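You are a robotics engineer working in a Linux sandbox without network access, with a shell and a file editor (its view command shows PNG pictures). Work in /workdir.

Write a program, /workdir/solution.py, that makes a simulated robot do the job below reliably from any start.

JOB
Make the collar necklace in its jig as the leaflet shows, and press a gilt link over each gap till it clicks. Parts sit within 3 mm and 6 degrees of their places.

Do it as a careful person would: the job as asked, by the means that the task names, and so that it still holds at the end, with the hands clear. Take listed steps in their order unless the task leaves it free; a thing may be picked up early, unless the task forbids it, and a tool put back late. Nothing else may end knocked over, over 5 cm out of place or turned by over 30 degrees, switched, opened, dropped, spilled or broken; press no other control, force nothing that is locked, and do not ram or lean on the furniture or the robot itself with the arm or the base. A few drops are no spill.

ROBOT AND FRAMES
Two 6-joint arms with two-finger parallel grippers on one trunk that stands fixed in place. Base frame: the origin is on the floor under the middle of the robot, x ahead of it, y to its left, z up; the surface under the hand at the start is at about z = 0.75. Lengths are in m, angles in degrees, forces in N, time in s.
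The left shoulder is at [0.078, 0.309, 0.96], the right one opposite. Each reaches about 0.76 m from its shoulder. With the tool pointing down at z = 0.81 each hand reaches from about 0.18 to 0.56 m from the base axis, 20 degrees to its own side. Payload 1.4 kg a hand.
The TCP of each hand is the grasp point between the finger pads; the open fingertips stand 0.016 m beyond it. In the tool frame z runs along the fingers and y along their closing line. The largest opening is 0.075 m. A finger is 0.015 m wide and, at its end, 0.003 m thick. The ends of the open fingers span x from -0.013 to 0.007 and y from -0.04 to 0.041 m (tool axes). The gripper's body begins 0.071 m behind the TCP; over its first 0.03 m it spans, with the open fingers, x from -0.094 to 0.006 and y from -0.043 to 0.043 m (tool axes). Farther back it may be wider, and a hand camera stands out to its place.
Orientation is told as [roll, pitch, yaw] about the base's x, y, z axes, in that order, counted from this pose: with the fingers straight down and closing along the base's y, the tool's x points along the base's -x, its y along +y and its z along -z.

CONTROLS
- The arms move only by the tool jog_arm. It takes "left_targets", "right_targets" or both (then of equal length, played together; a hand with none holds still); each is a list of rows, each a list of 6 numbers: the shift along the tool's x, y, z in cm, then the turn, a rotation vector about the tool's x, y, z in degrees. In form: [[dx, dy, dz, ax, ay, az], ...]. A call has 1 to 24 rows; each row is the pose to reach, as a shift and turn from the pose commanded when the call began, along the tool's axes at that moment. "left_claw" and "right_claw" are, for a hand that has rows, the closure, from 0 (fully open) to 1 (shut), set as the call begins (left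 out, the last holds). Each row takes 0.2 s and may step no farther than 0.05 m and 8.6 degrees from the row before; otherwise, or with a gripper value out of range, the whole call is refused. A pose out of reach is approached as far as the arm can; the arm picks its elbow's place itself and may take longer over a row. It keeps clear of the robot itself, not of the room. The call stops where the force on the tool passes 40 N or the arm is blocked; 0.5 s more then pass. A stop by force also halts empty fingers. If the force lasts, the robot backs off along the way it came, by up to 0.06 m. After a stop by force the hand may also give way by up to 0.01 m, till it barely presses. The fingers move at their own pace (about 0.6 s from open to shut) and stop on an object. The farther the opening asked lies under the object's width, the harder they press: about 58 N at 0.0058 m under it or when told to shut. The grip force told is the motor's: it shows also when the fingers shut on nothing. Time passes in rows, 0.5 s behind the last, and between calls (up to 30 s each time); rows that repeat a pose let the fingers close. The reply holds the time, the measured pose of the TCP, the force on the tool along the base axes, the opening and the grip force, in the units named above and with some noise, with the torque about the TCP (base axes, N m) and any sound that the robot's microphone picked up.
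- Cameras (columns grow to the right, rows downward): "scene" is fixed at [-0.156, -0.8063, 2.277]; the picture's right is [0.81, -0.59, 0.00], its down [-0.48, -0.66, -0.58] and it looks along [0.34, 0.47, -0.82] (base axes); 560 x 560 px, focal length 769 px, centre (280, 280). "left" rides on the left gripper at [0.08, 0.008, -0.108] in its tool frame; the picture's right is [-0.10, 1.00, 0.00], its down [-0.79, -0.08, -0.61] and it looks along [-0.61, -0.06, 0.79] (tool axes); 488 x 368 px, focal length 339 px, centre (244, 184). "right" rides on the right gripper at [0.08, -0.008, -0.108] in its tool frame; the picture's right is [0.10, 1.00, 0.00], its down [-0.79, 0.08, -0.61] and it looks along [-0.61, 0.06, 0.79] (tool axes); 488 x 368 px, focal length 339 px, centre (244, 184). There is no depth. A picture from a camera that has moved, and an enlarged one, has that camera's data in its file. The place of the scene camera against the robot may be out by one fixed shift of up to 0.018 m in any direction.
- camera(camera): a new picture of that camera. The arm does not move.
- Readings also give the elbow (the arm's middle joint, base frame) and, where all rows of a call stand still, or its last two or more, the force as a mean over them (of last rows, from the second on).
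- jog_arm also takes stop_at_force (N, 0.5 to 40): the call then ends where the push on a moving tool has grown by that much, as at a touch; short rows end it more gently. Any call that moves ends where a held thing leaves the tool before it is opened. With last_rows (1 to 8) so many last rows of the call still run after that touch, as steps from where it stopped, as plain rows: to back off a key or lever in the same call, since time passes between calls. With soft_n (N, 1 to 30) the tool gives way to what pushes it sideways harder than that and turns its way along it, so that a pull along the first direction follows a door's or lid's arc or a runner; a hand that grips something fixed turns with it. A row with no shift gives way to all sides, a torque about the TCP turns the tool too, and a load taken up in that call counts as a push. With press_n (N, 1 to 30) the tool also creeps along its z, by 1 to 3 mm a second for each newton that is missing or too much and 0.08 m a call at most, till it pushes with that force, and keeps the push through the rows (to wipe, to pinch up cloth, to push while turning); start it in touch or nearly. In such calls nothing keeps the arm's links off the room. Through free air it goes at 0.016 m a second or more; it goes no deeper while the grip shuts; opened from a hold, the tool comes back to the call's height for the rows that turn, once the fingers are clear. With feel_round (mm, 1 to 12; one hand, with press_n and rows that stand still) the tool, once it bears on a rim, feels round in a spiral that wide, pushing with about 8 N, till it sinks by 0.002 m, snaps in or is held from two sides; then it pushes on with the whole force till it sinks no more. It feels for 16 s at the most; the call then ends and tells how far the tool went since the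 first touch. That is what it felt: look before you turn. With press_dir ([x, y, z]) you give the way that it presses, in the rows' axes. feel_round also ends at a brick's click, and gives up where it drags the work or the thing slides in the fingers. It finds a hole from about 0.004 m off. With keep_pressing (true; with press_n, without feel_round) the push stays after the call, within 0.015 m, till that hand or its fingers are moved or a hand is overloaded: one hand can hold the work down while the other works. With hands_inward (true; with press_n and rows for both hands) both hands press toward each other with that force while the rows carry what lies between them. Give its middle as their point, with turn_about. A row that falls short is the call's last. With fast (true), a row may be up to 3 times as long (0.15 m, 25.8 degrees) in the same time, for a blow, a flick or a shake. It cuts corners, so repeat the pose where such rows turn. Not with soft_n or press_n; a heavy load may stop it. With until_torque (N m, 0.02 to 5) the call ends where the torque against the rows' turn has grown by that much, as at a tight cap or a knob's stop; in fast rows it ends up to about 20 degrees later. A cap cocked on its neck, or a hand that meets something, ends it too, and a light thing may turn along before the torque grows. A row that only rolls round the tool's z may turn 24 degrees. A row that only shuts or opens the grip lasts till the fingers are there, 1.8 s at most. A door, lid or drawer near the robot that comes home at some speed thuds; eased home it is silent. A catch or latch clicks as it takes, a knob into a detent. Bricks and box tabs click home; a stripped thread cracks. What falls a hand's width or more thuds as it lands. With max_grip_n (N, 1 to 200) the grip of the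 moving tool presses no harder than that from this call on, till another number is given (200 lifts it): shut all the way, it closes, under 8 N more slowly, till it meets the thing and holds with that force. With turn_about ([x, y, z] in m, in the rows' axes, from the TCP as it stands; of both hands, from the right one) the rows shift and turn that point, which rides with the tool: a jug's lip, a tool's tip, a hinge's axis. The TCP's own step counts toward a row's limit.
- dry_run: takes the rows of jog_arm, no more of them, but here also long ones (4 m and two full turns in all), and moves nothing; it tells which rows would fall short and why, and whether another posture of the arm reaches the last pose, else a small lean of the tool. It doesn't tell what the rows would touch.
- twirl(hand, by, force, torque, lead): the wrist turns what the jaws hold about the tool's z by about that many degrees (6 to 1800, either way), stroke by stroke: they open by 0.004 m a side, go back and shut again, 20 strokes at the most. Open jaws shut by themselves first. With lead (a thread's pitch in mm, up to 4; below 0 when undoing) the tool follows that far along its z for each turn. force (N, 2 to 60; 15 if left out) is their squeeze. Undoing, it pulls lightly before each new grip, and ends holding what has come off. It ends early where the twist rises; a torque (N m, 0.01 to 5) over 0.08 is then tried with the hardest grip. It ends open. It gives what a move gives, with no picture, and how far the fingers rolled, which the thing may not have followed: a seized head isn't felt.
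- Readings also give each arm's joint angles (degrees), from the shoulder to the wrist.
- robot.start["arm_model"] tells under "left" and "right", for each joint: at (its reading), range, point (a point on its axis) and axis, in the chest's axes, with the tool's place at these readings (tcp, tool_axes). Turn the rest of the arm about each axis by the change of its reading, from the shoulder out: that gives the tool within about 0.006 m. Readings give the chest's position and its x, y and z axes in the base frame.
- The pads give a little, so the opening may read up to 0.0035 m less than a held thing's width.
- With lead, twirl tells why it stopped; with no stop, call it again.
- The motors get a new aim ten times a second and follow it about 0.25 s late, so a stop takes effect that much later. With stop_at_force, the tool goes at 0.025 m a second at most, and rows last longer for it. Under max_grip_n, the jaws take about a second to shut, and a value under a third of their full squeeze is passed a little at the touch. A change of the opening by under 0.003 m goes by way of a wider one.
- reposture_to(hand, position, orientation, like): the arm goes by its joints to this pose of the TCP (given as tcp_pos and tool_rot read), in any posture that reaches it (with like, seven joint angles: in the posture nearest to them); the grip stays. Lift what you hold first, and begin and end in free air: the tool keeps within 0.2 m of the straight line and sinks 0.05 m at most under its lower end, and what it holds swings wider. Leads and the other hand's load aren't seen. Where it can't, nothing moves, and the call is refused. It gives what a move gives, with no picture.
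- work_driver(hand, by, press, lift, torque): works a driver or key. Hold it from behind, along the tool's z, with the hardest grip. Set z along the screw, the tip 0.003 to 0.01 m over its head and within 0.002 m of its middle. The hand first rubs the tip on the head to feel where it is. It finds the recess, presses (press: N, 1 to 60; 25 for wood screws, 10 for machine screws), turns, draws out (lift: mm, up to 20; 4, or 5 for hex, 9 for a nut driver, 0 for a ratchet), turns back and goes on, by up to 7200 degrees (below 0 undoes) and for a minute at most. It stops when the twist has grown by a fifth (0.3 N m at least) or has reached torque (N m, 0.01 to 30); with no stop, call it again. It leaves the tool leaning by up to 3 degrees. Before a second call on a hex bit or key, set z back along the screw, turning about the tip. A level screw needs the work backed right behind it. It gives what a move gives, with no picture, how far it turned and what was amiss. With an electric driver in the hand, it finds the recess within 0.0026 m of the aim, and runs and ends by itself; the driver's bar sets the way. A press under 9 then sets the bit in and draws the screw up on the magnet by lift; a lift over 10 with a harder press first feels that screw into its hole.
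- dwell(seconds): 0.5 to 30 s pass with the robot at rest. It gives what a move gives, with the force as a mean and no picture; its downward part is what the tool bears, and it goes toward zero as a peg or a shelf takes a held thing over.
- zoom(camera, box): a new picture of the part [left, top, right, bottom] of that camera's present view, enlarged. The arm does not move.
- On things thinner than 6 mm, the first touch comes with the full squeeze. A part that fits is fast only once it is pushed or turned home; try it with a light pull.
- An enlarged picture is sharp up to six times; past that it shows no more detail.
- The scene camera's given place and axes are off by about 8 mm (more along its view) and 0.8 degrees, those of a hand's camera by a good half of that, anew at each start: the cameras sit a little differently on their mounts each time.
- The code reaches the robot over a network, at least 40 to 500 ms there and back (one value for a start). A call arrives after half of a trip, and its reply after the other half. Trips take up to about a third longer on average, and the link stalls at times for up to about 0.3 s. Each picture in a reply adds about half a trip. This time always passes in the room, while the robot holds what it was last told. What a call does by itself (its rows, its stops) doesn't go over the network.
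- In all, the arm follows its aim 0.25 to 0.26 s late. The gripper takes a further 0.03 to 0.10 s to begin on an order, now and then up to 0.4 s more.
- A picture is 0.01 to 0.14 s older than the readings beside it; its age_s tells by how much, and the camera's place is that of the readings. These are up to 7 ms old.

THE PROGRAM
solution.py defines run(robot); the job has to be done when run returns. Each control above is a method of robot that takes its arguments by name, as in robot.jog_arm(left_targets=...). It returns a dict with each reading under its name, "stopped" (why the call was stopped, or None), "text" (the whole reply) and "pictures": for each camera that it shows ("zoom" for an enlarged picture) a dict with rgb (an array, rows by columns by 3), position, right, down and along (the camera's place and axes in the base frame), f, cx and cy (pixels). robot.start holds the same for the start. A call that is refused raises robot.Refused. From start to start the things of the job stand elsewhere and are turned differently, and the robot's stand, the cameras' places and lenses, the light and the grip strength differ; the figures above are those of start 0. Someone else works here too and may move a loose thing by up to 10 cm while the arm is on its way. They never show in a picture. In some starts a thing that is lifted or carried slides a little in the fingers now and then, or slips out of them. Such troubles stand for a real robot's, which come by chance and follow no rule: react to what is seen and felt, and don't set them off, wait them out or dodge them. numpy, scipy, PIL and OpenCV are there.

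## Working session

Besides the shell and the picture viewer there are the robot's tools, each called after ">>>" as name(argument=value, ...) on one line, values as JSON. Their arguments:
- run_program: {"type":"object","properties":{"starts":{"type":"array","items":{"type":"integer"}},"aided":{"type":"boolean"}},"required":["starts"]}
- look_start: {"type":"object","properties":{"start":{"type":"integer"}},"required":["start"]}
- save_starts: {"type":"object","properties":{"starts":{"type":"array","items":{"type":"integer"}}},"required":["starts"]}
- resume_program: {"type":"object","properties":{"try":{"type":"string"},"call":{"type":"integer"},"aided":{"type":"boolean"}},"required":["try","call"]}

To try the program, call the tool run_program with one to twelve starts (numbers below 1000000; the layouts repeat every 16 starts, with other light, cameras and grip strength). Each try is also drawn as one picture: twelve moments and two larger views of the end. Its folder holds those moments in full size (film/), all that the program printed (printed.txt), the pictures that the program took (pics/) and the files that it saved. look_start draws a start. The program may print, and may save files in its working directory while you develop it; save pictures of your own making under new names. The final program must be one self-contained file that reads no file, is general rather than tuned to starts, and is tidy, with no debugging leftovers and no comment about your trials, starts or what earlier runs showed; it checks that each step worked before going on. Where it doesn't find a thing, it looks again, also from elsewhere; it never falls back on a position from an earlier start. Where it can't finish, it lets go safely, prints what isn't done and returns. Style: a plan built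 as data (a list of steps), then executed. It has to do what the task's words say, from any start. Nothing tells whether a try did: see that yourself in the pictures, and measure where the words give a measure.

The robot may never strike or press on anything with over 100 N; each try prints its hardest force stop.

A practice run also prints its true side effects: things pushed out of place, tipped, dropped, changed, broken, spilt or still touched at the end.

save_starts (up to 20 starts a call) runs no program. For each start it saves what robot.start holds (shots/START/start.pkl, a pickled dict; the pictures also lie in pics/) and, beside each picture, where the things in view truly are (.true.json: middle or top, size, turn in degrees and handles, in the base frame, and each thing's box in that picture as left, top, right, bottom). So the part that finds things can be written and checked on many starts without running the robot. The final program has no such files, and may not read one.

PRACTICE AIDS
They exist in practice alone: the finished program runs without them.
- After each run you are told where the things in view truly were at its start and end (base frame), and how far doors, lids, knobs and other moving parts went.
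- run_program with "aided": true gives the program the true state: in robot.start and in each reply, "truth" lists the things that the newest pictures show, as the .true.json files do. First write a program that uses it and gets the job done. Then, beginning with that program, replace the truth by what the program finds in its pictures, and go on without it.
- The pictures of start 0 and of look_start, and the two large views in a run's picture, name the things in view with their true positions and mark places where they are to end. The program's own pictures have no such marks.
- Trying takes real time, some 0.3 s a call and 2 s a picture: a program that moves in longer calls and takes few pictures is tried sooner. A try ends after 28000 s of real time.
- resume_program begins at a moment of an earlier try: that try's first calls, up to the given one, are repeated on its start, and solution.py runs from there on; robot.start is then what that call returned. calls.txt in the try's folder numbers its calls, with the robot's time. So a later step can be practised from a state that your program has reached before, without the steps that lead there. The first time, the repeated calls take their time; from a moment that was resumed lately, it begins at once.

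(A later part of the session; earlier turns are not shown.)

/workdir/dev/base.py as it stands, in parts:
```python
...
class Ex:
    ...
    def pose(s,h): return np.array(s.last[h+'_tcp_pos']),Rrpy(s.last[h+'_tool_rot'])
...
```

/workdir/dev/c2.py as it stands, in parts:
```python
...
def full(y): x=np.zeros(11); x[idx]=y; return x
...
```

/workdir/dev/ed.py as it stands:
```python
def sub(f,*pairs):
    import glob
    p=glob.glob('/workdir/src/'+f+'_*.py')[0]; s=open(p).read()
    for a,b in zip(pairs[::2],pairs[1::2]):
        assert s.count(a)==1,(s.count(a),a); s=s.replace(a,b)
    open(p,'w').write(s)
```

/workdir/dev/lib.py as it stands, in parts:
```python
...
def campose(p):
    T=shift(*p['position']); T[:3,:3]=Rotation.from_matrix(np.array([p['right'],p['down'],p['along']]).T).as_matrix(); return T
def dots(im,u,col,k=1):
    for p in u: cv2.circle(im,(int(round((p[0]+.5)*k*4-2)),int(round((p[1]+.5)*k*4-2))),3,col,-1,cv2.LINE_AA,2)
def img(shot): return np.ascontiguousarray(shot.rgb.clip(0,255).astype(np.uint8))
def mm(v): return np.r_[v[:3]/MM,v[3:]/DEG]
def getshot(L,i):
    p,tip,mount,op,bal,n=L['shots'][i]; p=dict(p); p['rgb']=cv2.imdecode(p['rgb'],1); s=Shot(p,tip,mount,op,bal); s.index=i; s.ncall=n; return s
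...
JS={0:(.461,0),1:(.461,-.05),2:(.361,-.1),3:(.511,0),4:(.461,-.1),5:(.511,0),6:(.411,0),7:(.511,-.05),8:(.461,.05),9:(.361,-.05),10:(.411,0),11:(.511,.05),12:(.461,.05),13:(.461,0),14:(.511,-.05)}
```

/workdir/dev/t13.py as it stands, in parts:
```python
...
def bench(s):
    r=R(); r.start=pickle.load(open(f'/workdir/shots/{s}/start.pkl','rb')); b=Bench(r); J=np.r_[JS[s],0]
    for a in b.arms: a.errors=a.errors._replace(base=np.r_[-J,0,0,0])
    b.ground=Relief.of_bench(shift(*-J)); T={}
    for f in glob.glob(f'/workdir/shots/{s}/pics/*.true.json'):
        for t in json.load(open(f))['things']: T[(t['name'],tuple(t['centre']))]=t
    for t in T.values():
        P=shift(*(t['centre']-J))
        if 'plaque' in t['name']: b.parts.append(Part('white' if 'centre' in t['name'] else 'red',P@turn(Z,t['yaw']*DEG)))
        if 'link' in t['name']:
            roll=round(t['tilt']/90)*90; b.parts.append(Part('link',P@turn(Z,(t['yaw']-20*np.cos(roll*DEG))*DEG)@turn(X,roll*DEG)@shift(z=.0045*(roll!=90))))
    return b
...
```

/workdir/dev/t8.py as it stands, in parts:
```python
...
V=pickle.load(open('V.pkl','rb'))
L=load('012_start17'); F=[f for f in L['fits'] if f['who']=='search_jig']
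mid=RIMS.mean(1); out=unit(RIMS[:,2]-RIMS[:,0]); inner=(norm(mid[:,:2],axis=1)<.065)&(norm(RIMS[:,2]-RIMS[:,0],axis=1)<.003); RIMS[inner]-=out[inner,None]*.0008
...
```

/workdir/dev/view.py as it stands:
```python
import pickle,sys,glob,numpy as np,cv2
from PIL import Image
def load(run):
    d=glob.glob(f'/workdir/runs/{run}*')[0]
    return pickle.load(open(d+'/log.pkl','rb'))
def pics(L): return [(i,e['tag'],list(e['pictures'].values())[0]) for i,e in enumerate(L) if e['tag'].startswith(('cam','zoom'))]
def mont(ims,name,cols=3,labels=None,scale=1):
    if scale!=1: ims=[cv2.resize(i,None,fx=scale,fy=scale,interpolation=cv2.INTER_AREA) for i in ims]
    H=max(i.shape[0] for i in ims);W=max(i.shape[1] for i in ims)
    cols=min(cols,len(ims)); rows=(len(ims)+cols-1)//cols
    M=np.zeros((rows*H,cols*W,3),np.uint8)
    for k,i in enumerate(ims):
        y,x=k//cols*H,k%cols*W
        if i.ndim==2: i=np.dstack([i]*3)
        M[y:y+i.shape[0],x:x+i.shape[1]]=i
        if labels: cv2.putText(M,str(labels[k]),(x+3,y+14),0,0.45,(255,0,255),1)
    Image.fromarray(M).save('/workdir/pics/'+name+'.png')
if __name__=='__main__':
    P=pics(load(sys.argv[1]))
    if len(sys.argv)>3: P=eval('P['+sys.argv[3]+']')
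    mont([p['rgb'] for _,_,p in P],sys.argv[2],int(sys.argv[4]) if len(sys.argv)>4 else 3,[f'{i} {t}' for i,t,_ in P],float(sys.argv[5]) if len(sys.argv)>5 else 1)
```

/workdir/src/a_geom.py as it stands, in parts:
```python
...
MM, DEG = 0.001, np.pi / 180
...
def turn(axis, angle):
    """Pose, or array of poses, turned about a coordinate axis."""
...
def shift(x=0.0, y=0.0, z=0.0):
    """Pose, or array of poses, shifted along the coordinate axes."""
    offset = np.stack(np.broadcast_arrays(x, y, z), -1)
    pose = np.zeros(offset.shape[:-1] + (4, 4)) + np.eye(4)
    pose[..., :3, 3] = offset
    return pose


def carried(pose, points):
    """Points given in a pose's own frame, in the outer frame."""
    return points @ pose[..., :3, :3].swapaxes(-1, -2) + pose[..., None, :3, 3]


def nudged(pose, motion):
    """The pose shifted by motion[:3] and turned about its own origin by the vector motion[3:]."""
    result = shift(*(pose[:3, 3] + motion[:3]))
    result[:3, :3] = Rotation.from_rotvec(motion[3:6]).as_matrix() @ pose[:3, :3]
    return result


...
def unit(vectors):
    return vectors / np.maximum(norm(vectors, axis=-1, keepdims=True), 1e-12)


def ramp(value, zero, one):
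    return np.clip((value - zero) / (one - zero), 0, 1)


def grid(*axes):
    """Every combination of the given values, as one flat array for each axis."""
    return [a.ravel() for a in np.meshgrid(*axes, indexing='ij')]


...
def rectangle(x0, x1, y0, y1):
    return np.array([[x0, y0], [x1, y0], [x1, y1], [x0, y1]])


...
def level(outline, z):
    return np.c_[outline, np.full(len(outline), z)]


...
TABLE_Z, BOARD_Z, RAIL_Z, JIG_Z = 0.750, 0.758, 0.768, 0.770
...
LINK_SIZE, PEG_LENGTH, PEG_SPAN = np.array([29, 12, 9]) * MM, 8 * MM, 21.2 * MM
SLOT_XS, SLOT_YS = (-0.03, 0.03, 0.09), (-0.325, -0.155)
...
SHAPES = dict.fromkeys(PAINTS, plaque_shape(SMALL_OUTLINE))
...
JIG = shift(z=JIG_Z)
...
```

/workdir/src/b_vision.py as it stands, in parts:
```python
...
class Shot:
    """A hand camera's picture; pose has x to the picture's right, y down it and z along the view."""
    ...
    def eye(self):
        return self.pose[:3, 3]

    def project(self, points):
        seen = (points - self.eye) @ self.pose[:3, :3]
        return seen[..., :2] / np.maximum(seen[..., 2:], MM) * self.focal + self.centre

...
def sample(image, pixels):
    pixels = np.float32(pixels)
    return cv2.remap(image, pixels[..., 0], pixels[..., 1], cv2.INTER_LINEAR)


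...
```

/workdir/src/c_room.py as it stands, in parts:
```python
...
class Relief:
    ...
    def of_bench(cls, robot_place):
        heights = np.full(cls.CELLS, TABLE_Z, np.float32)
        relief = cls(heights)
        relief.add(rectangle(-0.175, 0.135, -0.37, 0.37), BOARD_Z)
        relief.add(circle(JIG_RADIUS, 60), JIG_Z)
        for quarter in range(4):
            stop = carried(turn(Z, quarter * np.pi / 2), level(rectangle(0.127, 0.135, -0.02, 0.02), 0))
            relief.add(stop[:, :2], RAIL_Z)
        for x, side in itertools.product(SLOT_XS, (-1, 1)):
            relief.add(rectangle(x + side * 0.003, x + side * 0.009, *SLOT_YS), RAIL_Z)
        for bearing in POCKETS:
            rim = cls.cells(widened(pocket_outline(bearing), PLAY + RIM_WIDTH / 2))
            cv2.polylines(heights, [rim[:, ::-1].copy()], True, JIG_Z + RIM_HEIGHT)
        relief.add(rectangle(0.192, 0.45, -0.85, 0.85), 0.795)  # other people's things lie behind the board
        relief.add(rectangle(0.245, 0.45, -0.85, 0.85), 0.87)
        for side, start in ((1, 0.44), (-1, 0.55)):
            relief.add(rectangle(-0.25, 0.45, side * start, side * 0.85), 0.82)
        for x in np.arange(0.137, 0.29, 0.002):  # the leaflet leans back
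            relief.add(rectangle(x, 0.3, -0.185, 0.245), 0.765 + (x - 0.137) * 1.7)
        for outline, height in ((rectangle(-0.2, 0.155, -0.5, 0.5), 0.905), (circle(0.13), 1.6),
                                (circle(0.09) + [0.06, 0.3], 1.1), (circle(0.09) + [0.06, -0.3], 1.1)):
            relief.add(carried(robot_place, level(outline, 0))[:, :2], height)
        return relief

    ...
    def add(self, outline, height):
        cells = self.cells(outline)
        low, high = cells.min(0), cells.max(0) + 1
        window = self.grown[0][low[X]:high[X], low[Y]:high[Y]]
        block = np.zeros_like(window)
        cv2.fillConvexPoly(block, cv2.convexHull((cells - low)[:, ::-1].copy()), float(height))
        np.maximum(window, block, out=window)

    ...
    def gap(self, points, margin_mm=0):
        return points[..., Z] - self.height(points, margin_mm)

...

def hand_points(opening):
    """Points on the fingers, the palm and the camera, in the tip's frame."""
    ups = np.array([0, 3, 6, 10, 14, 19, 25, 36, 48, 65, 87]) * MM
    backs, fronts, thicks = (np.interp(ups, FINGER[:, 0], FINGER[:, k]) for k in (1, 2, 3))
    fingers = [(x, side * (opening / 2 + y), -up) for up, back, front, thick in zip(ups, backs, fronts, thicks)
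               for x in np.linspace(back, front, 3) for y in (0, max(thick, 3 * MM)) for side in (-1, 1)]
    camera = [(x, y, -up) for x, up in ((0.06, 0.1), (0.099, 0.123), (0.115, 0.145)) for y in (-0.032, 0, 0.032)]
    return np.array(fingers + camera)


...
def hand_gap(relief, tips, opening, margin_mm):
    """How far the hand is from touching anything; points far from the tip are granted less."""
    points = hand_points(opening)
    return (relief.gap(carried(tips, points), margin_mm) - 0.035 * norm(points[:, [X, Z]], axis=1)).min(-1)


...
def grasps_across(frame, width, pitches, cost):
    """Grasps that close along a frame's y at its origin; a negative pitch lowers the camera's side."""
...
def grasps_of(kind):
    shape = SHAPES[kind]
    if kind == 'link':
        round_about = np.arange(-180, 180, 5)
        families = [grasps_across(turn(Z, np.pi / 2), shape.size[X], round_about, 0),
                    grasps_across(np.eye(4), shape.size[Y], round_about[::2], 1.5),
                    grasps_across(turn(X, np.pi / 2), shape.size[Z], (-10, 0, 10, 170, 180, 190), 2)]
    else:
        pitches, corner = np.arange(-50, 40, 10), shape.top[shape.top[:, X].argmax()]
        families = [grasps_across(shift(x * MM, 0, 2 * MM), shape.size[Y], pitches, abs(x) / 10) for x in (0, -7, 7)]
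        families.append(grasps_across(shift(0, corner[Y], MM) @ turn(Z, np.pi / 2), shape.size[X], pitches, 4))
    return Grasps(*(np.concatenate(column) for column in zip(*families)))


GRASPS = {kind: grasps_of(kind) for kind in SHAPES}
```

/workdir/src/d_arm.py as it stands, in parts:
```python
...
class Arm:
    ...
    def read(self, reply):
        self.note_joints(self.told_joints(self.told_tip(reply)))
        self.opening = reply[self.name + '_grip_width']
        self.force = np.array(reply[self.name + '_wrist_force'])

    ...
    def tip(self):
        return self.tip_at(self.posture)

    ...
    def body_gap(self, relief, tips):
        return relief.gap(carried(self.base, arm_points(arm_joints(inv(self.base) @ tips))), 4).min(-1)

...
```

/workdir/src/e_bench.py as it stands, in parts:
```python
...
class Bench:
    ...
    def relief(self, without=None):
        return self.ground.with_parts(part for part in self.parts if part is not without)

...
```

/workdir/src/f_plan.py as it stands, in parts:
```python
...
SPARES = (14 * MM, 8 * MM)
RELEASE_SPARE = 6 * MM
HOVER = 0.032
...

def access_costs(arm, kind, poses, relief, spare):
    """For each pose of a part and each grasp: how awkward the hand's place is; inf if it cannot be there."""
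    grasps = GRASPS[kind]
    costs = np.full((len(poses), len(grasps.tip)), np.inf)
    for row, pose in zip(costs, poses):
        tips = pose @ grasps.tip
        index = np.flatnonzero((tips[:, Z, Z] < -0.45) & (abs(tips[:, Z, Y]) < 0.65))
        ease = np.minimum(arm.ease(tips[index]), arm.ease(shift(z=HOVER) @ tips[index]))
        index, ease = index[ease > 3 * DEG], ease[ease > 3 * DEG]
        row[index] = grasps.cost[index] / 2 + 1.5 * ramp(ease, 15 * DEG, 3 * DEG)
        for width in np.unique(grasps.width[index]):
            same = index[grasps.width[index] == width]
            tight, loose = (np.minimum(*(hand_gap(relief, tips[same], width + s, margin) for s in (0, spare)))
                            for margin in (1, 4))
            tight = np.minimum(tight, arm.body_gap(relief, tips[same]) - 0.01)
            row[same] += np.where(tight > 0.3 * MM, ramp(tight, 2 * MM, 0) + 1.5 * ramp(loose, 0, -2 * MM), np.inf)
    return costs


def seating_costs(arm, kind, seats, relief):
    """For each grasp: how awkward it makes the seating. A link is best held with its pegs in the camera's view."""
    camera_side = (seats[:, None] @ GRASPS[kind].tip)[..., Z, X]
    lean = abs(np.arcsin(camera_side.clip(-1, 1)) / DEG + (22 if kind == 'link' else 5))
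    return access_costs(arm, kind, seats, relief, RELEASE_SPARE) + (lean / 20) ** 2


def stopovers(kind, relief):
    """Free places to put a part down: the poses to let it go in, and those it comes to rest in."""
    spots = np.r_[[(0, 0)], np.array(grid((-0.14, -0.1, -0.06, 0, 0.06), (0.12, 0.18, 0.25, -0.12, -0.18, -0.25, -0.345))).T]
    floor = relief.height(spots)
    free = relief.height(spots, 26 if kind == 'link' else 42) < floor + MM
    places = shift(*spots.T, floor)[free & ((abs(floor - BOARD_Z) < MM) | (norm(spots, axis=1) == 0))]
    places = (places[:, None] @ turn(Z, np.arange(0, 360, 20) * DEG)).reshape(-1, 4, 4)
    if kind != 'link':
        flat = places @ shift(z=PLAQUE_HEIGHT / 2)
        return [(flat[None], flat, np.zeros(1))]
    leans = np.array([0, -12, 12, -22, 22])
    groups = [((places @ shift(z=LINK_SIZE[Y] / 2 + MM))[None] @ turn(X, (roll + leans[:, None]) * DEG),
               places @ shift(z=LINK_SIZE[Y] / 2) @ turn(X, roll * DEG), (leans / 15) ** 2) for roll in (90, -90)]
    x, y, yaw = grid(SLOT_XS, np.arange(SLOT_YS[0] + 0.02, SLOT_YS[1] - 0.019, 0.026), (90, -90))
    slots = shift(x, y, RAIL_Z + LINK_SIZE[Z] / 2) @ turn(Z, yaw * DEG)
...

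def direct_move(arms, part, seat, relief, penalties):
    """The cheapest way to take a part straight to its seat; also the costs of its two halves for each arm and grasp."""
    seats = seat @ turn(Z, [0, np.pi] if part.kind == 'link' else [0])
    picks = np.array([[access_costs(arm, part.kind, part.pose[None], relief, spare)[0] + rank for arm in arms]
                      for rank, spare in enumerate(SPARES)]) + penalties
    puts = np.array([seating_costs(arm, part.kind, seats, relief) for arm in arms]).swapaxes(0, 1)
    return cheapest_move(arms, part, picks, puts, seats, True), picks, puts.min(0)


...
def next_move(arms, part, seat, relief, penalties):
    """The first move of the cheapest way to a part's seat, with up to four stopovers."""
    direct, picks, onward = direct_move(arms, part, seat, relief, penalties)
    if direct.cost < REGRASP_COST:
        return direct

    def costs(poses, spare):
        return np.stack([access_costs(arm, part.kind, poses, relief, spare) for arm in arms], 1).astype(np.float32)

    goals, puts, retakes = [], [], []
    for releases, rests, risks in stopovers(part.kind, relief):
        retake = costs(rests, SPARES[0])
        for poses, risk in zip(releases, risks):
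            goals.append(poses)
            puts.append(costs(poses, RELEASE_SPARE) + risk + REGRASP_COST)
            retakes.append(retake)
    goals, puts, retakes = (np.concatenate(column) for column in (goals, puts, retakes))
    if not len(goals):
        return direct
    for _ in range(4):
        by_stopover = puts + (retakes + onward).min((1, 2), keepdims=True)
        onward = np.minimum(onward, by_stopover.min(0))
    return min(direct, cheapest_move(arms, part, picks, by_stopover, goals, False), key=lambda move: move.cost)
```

View /workdir/pics/a.png

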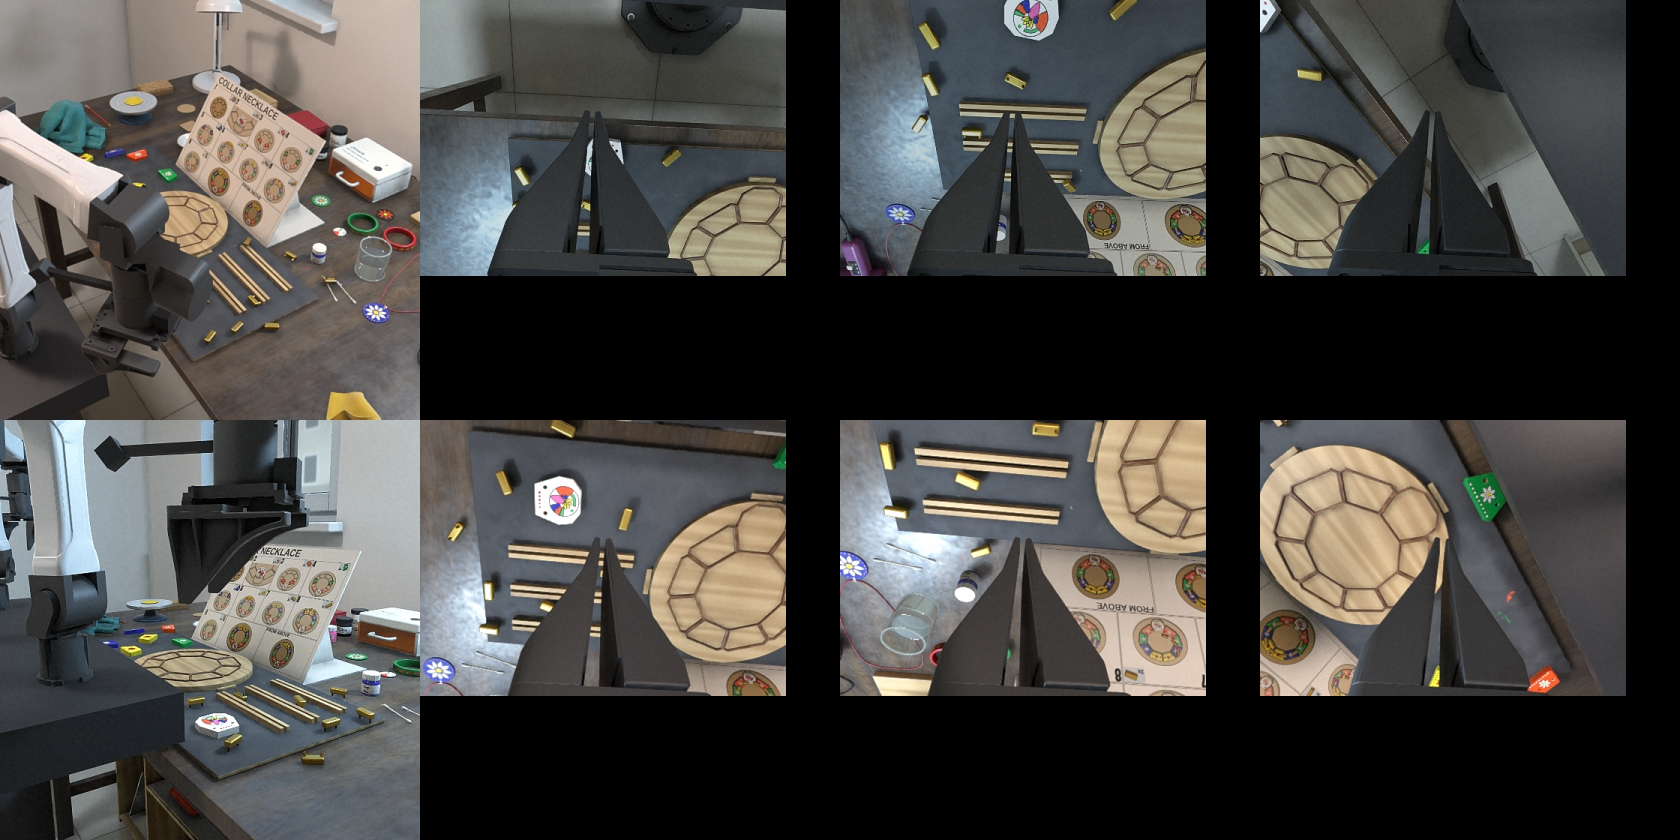

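```bash
cd /workdir/dev && cat > t14.py <<'E'
from lib import *
L=load('012_start18'); J=L['J']; print(J,[(s[0],mm(s[3][0])) for s in L['states']])
ims=[];lab=[]
for i in range(len(L['shots'])):
    s=getshot(L,i)
    if s.focal>400 or i<4: continue
    P=np.array([(.15,y,.90) for y in np.arange(-.4,.4,.01)])-J
    u=s.project(P); ok=(sample(s.free,u.clip(-1e4,1e4)[None])[0]>.9).sum()
    if ok>6:
        im=img(s); dots(im,u.clip(-1e4,1e4),(0,255,255)); ims.append(im); lab.append(f'{i} {((s.eye+J)/MM).round()}')
print(lab)
ims2=[]
for st in range(16):
    p=pickle.load(open(f'/workdir/shots/{st}/start.pkl','rb'))['pictures']['scene']; print(st,np.round(p['position'],2),end=';')
    s=Shot(p,campose(p),np.eye(4),0,np.ones(3)); im=(255*(img(s)/255)**.6).astype(np.uint8)
    P=np.array([(.15,y,z) for y in np.arange(-.4,.41,.02) for z in (.9,)]); dots(im,s.project(P),(0,255,255)); ims2.append(im)
mont(ims[:3]+[ims2[k] for k in (0,2,9)],'a',3,lab[:3]+[0,2,9],0.8)
E
python3 t14.py
```

```text
[ 0.36 -0.1   0.  ] [('left', array([-361.02,   99.  ,    5.3 ,    1.07,    0.05,    0.1 ])), ('right', array([-366.05,   98.88,    1.44,    0.15,   -0.75,    0.24]))]
['7 [504. 146. 971.]', '10 [ 114.  149. 1018.]', '12 [ 453.  238. 1015.]', '15 [ 273. -440. 1017.]', '17 [ 475. -298.  932.]', '21 [  52. -262. 1018.]', '25 [ 116. -320. 1002.]', '27 [ 73. -83. 934.]']
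0 [-0.16 -0.81  2.28];1 [-0.35 -0.74  2.28];2 [-0.06  0.23  2.08];3 [-0.21 -0.97  2.16];4 [ 0.16 -0.26  1.83];5 [0.22 0.25 1.78];6 [-0.05  1.04  1.57];7 [0.23 0.87 1.08];8 [0.17 0.23 1.81];9 [-0.42 -1.43  1.55];10 [ 0.07 -0.85  1.16];11 [0.06 0.28 2.13];12 [-0.4  -0.82  2.13];13 [-0.05  1.11  1.4 ];14 [ 0.08 -0.38  2.08];15 [-0.14 -1.11  1.42];
```

View /workdir/pics/a.png

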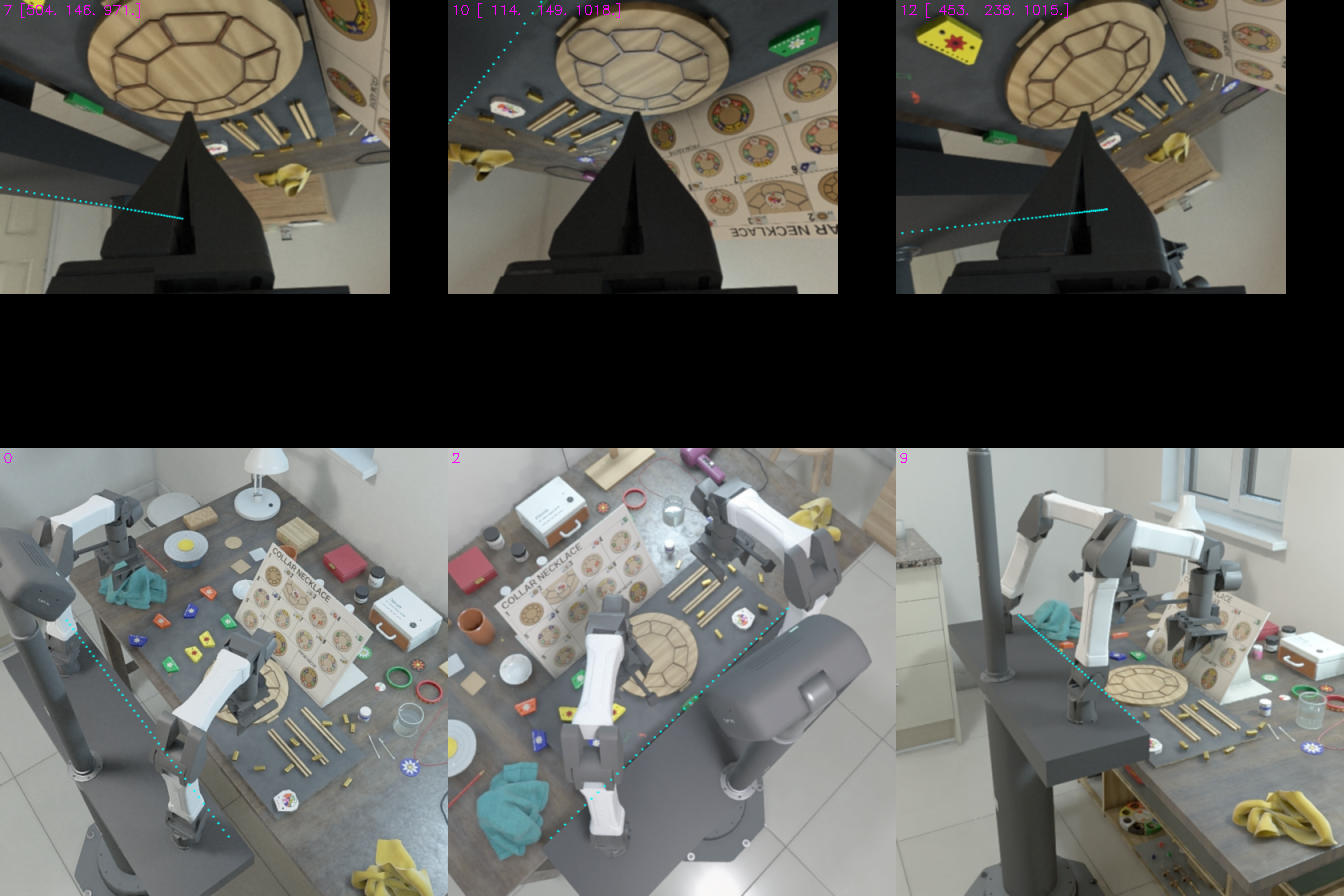

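```bash
cd /workdir/dev && cat > t14.py <<'E'
from lib import *
L=load('012_start18'); J=L['J']
def scene(st):
    p=pickle.load(open(f'/workdir/shots/{st}/start.pkl','rb'))['pictures']['scene']; return Shot(p,campose(p),np.eye(4),0,np.ones(3))
def ray(s,u): return unit((np.array(u)/.8-s.centre)/s.focal@s.pose[:3,:2].T+s.pose[:3,2])
def tri(*a):
    A=0;b=0
    for e,d in a: M=np.eye(3)-np.outer(d,d); A=A+M; b=b+M@e
    return np.linalg.solve(A,b)
S={k:scene(k) for k in (0,2,9)}; off={0:(0,448),2:(448,448),9:(896,448)}
def T(work,**k): return tri(*[(S[int(n[1:])].eye-work*np.r_[JS[int(n[1:])],0],ray(S[int(n[1:])],np.array(u)-off[int(n[1:])])) for n,u in k.items()])/MM
print('corner',T(0,s0=(253,851),s9=(1148,730)))
print('jar top',T(1,s0=(365,709),s2=(669,543),s9=(1265,703)))
print('glass top',T(1,s0=(409,712),s2=(673,506),s9=(1311,698)))
print('dish',T(1,s0=(186,545),s2=(448,745)),'rag',T(1,s0=(132,585),s2=(512,805),s9=(1058,615)),'glove',T(1,s0=(390,870),s2=(812,518),s9=(1278,810)))
for i,o,us in ((7,0,[(0,135),(120,183),(0,57),(140,162)]),(12,896,[(896,195),(1035,188),(896,135),(1055,162)])):
    s=getshot(L,i)
    for u in us:
        d=ray(s,np.array(u)-[o,0]); e=s.eye+J; print(i,[((e+d*(x-e[0])/d[0])/MM).round() for x in (.15,.16)])
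# ortho of right rear and left rear from calibrated close-ups / overviews
ims=[]
for run in ('012_start17','012_start30','012_start23'):
    L=load(run)
    for i in range(len(L['shots'])):
        s=getshot(L,i)
        for P in ([.2,-.3,.75],[.19,.33,.75],[-.08,.46,.75]):
            P=np.array(P); u=s.project(P[None]).clip(-1e4,1e4)
            if sample(s.free,u[None])[0,0]>.9 and norm(s.eye-P)<.45:
                im=(255*(img(s)/255)**.7).astype(np.uint8); G=level(np.array(grid(np.arange(-.2,.41,.05),np.arange(-.5,.61,.05))).T,.75)
                for g,v in zip(G,s.project(G).clip(-1e4,1e4)):
                    if norm(g-P)<.13: dots(im,[v],(0,255,255)); cv2.putText(im,f'{g[0]*100:.0f},{g[1]*100:.0f}',tuple(v.astype(int)),0,.35,(0,255,255))
                ims.append((P[1],norm(u-s.centre+[0,60]),im))
print([(a,round(b)) for a,b,_ in ims])
out=[]
for y in (-.3,.33,.46): out+=[im for a,b,im in sorted([x for x in ims if x[0]==y],key=lambda x:x[1])[:2]]
mont(out,'a',3,None,1)
E
python3 t14.py
```

```text
corner [ 161.03 -456.3   905.65]
jar top [ 215.02 -283.49  804.72]
glass top [ 285.09 -370.55  839.05]
dish [189.32 557.07 785.45] rag [-60.95 505.92 836.92] glove [ -40.17 -648.02  798.51]
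7 [array([150.,   5., 839.]), array([160.,   9., 843.])]
7 [array([ 150., -197.,  858.]), array([ 160., -187.,  861.])]
7 [array([150.,  27., 740.]), array([160.,  31., 746.])]
7 [array([ 150., -245.,  805.]), array([ 160., -234.,  810.])]
12 [array([150.,  80., 856.]), array([160.,  85., 861.])]
12 [array([ 150., -156.,  843.]), array([ 160., -143.,  849.])]
12 [array([150.,  70., 771.]), array([160.,  75., 779.])]
12 [array([ 150., -258.,  774.]), array([ 160., -241.,  782.])]
[(np.float64(-0.3), 133), (np.float64(-0.3), 132), (np.float64(-0.3), 95), (np.float64(-0.3), 246), (np.float64(-0.3), 246), (np.float64(-0.3), 35), (np.float64(-0.3), 35), (np.float64(0.33), 53), (np.float64(0.46), 174), (np.float64(0.46), 41), (np.float64(0.33), 79), (np.float64(-0.3), 187), (np.float64(-0.3), 263), (np.float64(-0.3), 297), (np.float64(-0.3), 102), (np.float64(-0.3), 165), (np.float64(0.33), 129), (np.float64(0.33), 50)]
```

View /workdir/pics/a.png

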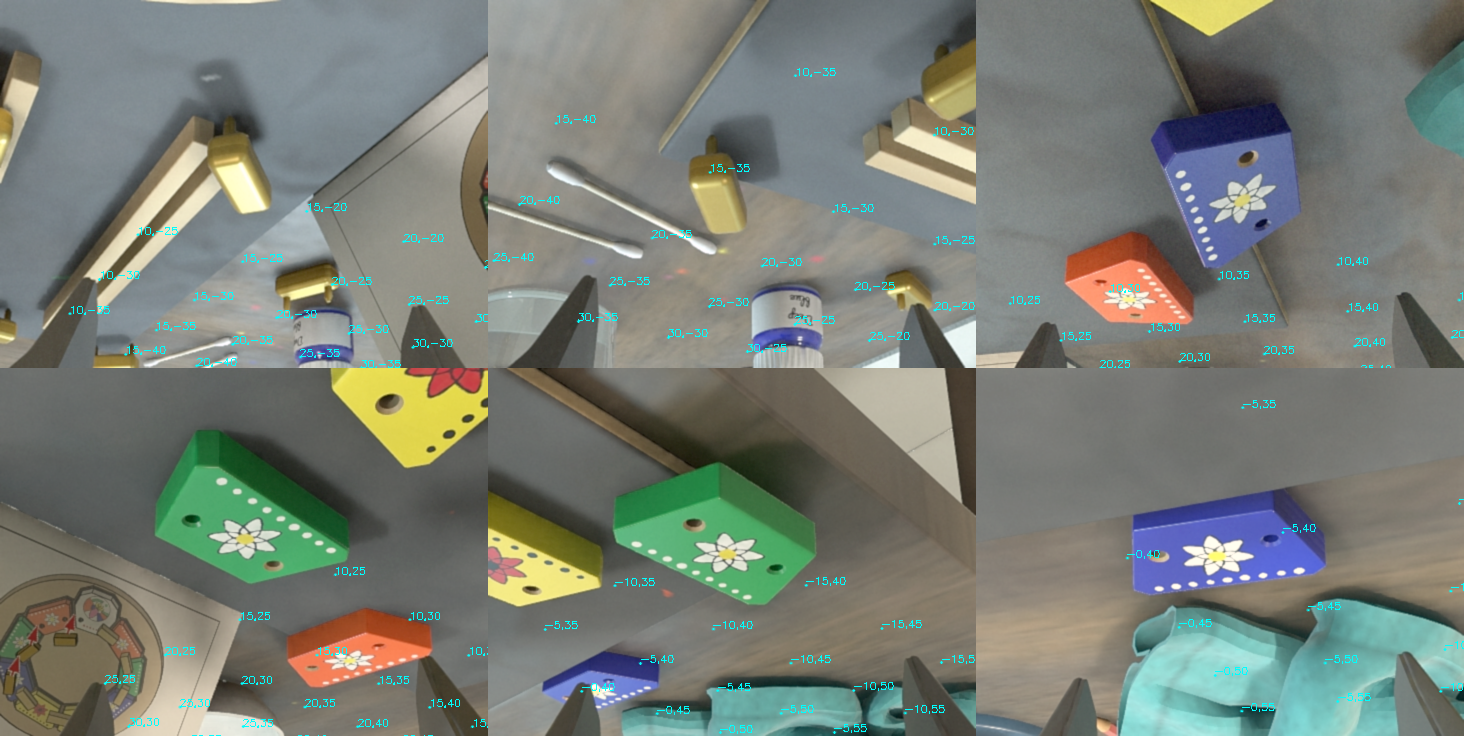

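```bash
cd /workdir/dev && cat > t14.py <<'E'
from lib import *
L=load('012_start18'); J=L['J']
for i in (7,10,12,15,17,21,25,27):
    s=getshot(L,i); base=nudged(shift(.06,.3 if i<14 else -.3,.96),L['states'][i>=14][3][0])@inv(shift(.06,.3 if i<14 else -.3,.96))
    e=(inv(base)@s.pose)[:3,3]; ax=0 if e[0]<.2 else 2
    offs=np.arange(-30,31)*MM; P=np.array([(.15,y,.90) for y in np.arange(-.4,.4,.005)])
    Q=P[None]+offs[:,None,None]*np.eye(3)[ax]; u=s.project(carried(base,Q)).clip(-1e4,1e4); ok=(sample(s.free,u)>.99).all(0)
    prof=sample(s.rgb,u)[:,ok]
    if not ok.any(): continue
    g=norm(np.median(np.diff(prof,axis=0),axis=1),axis=1); print(i,(e/MM).round(),'xyz'[ax],ok.sum(),[(int(k-29.5),round(float(g[k]),1)) for k in np.argsort(-g)[:4]])
E
python3 t14.py
```

```text
7 [504. 146. 969.] z 33 [(7, 40.4), (6, 36.1), (8, 18.0), (5, 16.4)]
10 [ 113.  151. 1015.] x 5 [(29, 7.9), (28, 4.3), (0, 3.6), (8, 3.5)]
12 [ 453.  240. 1011.] z 24 [(27, 43.3), (26, 35.4), (28, 21.0), (25, 9.7)]
15 [ 279. -440. 1013.] z 51 [(26, 0.9), (-9, 0.8), (24, 0.8), (25, 0.8)]
17 [ 480. -299.  925.] z 32 [(-10, 47.5), (28, 37.1), (27, 34.2), (-11, 28.7)]
21 [  58. -261. 1016.] x 36 [(-14, 27.9), (-13, 22.1), (18, 4.9), (4, 3.1)]
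27 [ 79. -82. 932.] x 10 [(2, 56.4), (-3, 48.7), (0, 36.0), (-16, 27.3)]
```

```bash
cd /workdir/dev && cat > t14.py <<'E'
from lib import *
L=load('012_start18'); J=L['J']; ims=[]
for i in (10,17,21,27):
    s=getshot(L,i); base=nudged(shift(.06,.3 if i<14 else -.3,.96),L['states'][i>=14][3][0])@inv(shift(.06,.3 if i<14 else -.3,.96))
    im=(s.rgb*2.2).clip(0,255).astype(np.uint8)
    for x,z,c in ((.15,.9,(0,255,255)),(.15,.85,(255,0,0)),(.16,.9,(255,255,0))): dots(im,s.project(carried(base,np.array([(x,y,z) for y in np.arange(-.45,.451,.02)]))).clip(-1e4,1e4),c)
    ims.append(im)
mont(ims,'a',4,None,.75)
E
python3 t14.py
```

```text
(no output)
```

View /workdir/pics/a.png

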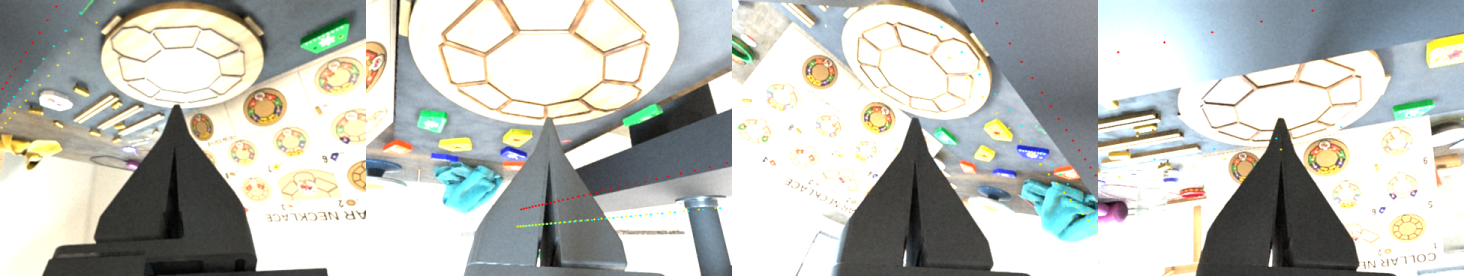

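```bash
cd /workdir/dev && python3 - <<'E'
from ed import sub
sub('c','''        relief.add(rectangle(0.192, 0.45, -0.85, 0.85), 0.795)  # other people's things lie behind the board
        relief.add(rectangle(0.245, 0.45, -0.85, 0.85), 0.87)
        for side, start in ((1, 0.44), (-1, 0.55)):
            relief.add(rectangle(-0.25, 0.45, side * start, side * 0.85), 0.82)
''','''        relief.add(rectangle(0.212, 0.45, -0.85, 0.85), 0.795)  # other people's things lie round the board
        relief.add(rectangle(0.255, 0.45, -0.85, 0.85), 0.86)
        for side, start in ((1, 0.44), (-1, 0.55)):
            relief.add(rectangle(-0.25, 0.45, side * start, side * 0.85), 0.82)
''','(rectangle(-0.2, 0.155, -0.5, 0.5), 0.905)','(rectangle(-0.2, 0.147, -0.47, 0.47), 0.898)',
'''        pitches, corner = np.arange(-50, 40, 10), shape.top[shape.top[:, X].argmax()]
''','''        pitches, corner = np.arange(-70, 51, 10), shape.top[shape.top[:, X].argmax()]
''','''                    grasps_across(np.eye(4), shape.size[Y], round_about[::2], 1.5),
''','''                    grasps_across(np.eye(4), shape.size[Y], round_about[::2], 2),
''','''190), 2)]''','''190), 3)]''','''shape.size[X], pitches, 4))''','''shape.size[X], pitches, 3))''')
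s=open('/workdir/src/f_plan.py').read()
a=s.index('def access_costs'); b=s.index('def direct_move')
s=s[:a]+'''def access_costs(arm, kind, poses, relief, spare):
    """For each pose of a part and each grasp: how awkward the hand's place is; inf if it cannot be there."""
    grasps = GRASPS[kind]
    costs = np.full((len(poses), len(grasps.tip)), np.inf, np.float32)
    upward = np.einsum('pi,gij->pgj', poses[:, Z, :3], grasps.tip[:, :3, :3])
    for width in np.unique(grasps.width):
        pose, grasp = np.nonzero((upward[..., Z] < -0.5) & (abs(upward[..., Y]) < 0.65) & (grasps.width == width))
        tips = poses[pose] @ grasps.tip[grasp]
        keep = relief.gap(carried(tips, HAND_CORNERS + [0, width / 2, 0])).min(1) > 0
        keep[keep] = arm.ease(tips[keep]) > 3 * DEG
        pose, grasp, tips = pose[keep], grasp[keep], tips[keep]
        ease = np.minimum(arm.ease(tips), arm.ease(shift(z=HOVER) @ tips))
        tight, loose = (np.minimum(*(hand_gap(relief, tips, width + s, margin) for s in (0, spare))) for margin in (1, 4))
        tight = np.minimum(tight, arm.body_gap(relief, tips) - 0.01)
        cost = ramp(tight, 2 * MM, 0) + 1.5 * ramp(loose, 0, -2 * MM) + 1.5 * ramp(ease, 15 * DEG, 3 * DEG)
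        costs[pose, grasp] = np.where((tight > 0.3 * MM) & (ease > 3 * DEG), cost + grasps.cost[grasp] / 2, np.inf)
    return costs


def seating_costs(arm, kind, seats, relief):
    """As access_costs(); a link is best held with its pegs in view, a plaque with no finger beside a neighbour."""
    tips = GRASPS[kind].tip
    lean = np.arcsin(tips[:, Z, X].clip(-1, 1)) / DEG + (22 if kind == 'link' else 5)
    crowding = 0 if kind == 'link' else 8 * abs(tips[:, X, Y])
    return access_costs(arm, kind, seats, relief, RELEASE_SPARE) + (lean / 20) ** 2 + crowding


def lying(kind, roll):
    """A part's pose on the plane z = 0 when rolled by so many degrees about its length."""
    pose = turn(X, roll * DEG)
    return shift(z=-carried(pose, np.vstack(SHAPES[kind].solids))[:, Z].min()) @ pose


def thinned(poses, distance):
    kept = []
    for pose in poses:
        if all(norm(pose[:2, 3] - other[:2, 3]) > distance for other in kept):
            kept.append(pose)
    return np.array(kept).reshape(-1, 4, 4)


def stopovers(kind, relief):
    """Ways to put a part down on a free place: the poses it rests in, and those to let it go in, with their risks."""
    x, y = grid((-0.135, -0.1, -0.07, 0, 0.07), np.outer(np.arange(0.11, 0.34, 0.025), (1, -1)).ravel())
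    places = np.r_[JIG[None][:kind != 'link'], shift(x, y, BOARD_Z)]
    places = thinned(places[relief.gap(places[:, :3, 3], 28 if kind == 'link' else 42) > -MM], 0.09)
    places = (places[:, None] @ turn(Z, np.arange(0, 360, 30) * DEG)).reshape(-1, 4, 4)
    faces = {90: (0, 12, 22), -90: (0, -12, -22), 180: (0,)} if kind == 'link' else {0: (0, -10, 10, -20, 20)}
    for roll, leans in faces.items():
        yield places @ lying(kind, roll), [(places @ lying(kind, roll + lean), (lean / 15) ** 2) for lean in leans]
    if kind == 'link':
        slots = shift(*grid(SLOT_XS, np.arange(SLOT_YS[0] + 0.02, SLOT_YS[1] - 0.019, 0.01)), RAIL_Z)
        ends = carried(slots, np.array([(0, -0.012, 0), (0, 0.012, 0)]))
        slots = thinned(slots[relief.gap(ends, 16).min(1) > -MM], 0.055)
        slots = (slots[:, None] @ shift(z=LINK_SIZE[Z] / 2) @ turn(Z, [np.pi / 2, -np.pi / 2])).reshape(-1, 4, 4)
        yield slots, [(slots @ shift(z=3 * MM) @ turn(X, lean * DEG), (lean / 10) ** 2) for lean in (0, -8, 8, -16, 16)]


'''+s[b:]
s=s.replace('''for arm in arms], 1).astype(np.float32)''','''for arm in arms], 1)''').replace('''    for releases, rests, risks in stopovers(part.kind, relief):
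        retake = costs(rests, SPARES[0])
        for poses, risk in zip(releases, risks):
''','''    for rests, releases in stopovers(part.kind, relief):
        retake = costs(rests, SPARES[0])
        for poses, risk in releases:
''')
open('/workdir/src/f_plan.py','w').write(s)
sub('c','''def hand_points(opening):''','''HAND_CORNERS = np.array([(-96, 0, -65), (-5.5, 0, 0), (6, 0, 0), (99, 0, -123)]) * MM  # of its side view


def hand_points(opening):''')
E
sed -i "s/P@turn(Z,t\['yaw'\]\*DEG)))/P@turn(Y,-t['tilt']*DEG*(P[0,3]<-.16))@turn(X,-t['tilt']*DEG*(P[1,3]>.35))@turn(Z,t['yaw']*DEG)))/" t13.py
timeout 550 python3 t13.py "[7]" > /tmp/o1 & timeout 550 python3 t13.py "[2]" > /tmp/o2; wait; cat /tmp/o1 /tmp/o2 | grep '>\|inf'
```

```text
red [-70. 271.] ['0.3lw34p-10', '6.2lw34p-20>-20@-135,110', '4.0lw34p-40', '6.8lw34p-20>-20@-135,110'] 6.6
red [ 86. 190.] ['9.3lw60p-40>-40@-135,110', '9.3lw60p-40>-40@-135,110', '13.1lw60p-40>-40@0,0', '10.3lw60p-20>-20@-135,110'] 10.9
red [-149.  356.] ['0.2lw34p-0', '1.5lw34p-20', '10.0lw34p-0>-0@-135,110', '5.6rw34p-50'] 3.0
red [-23. 185.] ['0.3lw34p-10', '6.2lw34p-20>-20@-135,110', '4.0lw34p-40', '6.8lw34p-20>-20@-135,110'] 4.7
red [-75. 386.] ['4.4lw34p-24', '6.2lw34p-43>-50@-135,110', '4.0lw34p-34', '6.9lw34p-43>-50@0,0'] 6.1
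red [  9. 374.] ['4.1lw34p-2', '9.2lw60p-12>10@-135,110', '13.0lw60p-12>10@-135,110', '9.8lw60p-12>10@-135,110'] 7.3
red [-118.  190.] ['0.2lw34p-0', '1.5lw34p-20', '10.0lw34p-10>-10@-135,110', '6.8lw34p-20>-20@-135,110'] 6.2
red [ 62. 321.] ['0.8lw34p-10', '6.2lw34p-20>-20@-135,110', '4.0lw34p-40', '6.8lw34p-20>-20@-135,110'] 5.0
link [ 188. -346.] -1 ['25.2rw12p-40>-40@-135,110', '25.3rw12p-40>-40@-135,110', '25.2rw12p-40>-40@-135,110'] 14.2
link [ 165. -236.] 0 ['13.9rw29p-40>-40@-135,110', '14.1rw29p-40>-40@-135,110', '13.9rw29p-40>-40@-135,110'] 13.6
link [ -73. -251.] -1 ['16.5rw29p-50>28@-135,-110', '16.7rw29p-50>28@-135,-110', '16.5rw29p-50>28@-135,-110'] 13.1
red [ 86. 190.] ['0.2lw34p-0', '0.7lw34p-10', '2.5rw34p-20', '6.2lw34p-20>-20@0,0'] 4.2
red [-80. 278.] ['0.2lw34p-0', '6.2lw34p-0>-0@-135,110', '6.2lw34p-0>-0@-135,110', '6.6lw34p20>20@0,0'] 9.6
red [-50. 190.] ['0.2rw34p-10', '0.2rw34p-10', '0.2rw34p-0', '6.2lw34p-20>-20@0,0'] 3.8
red [ 33. 379.] ['0.2lw34p-7', '6.2lw34p-7>-0@-135,110', '6.2lw34p-7>-0@-135,110', '6.2lw34p-7>-0@-135,110'] 10.1
red [-182.   25.] ['9.6lw60p20>30@0,0', '9.6lw60p20>30@0,0', '9.6lw60p20>30@0,0', '9.6lw60p20>30@-135,210'] 11.7
red [126. 347.] ['0.2lw34p-0', '0.7lw34p-10', '2.0lw34p-20', '6.2lw34p-0>-0@-135,110'] 2.9
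link [ -48. -399.] -1 ['20.7rw29p-40>28@-135,-210', '20.5rw29p-40>28@-135,-210', '20.5rw29p-40>28@-135,-210'] 13.4
link [  -9. -184.] -1 ['24.5rw29p-5>-5@0,185', '24.3rw29p-5>-5@0,185', '24.3rw29p-5>-5@0,185'] 13.4
```

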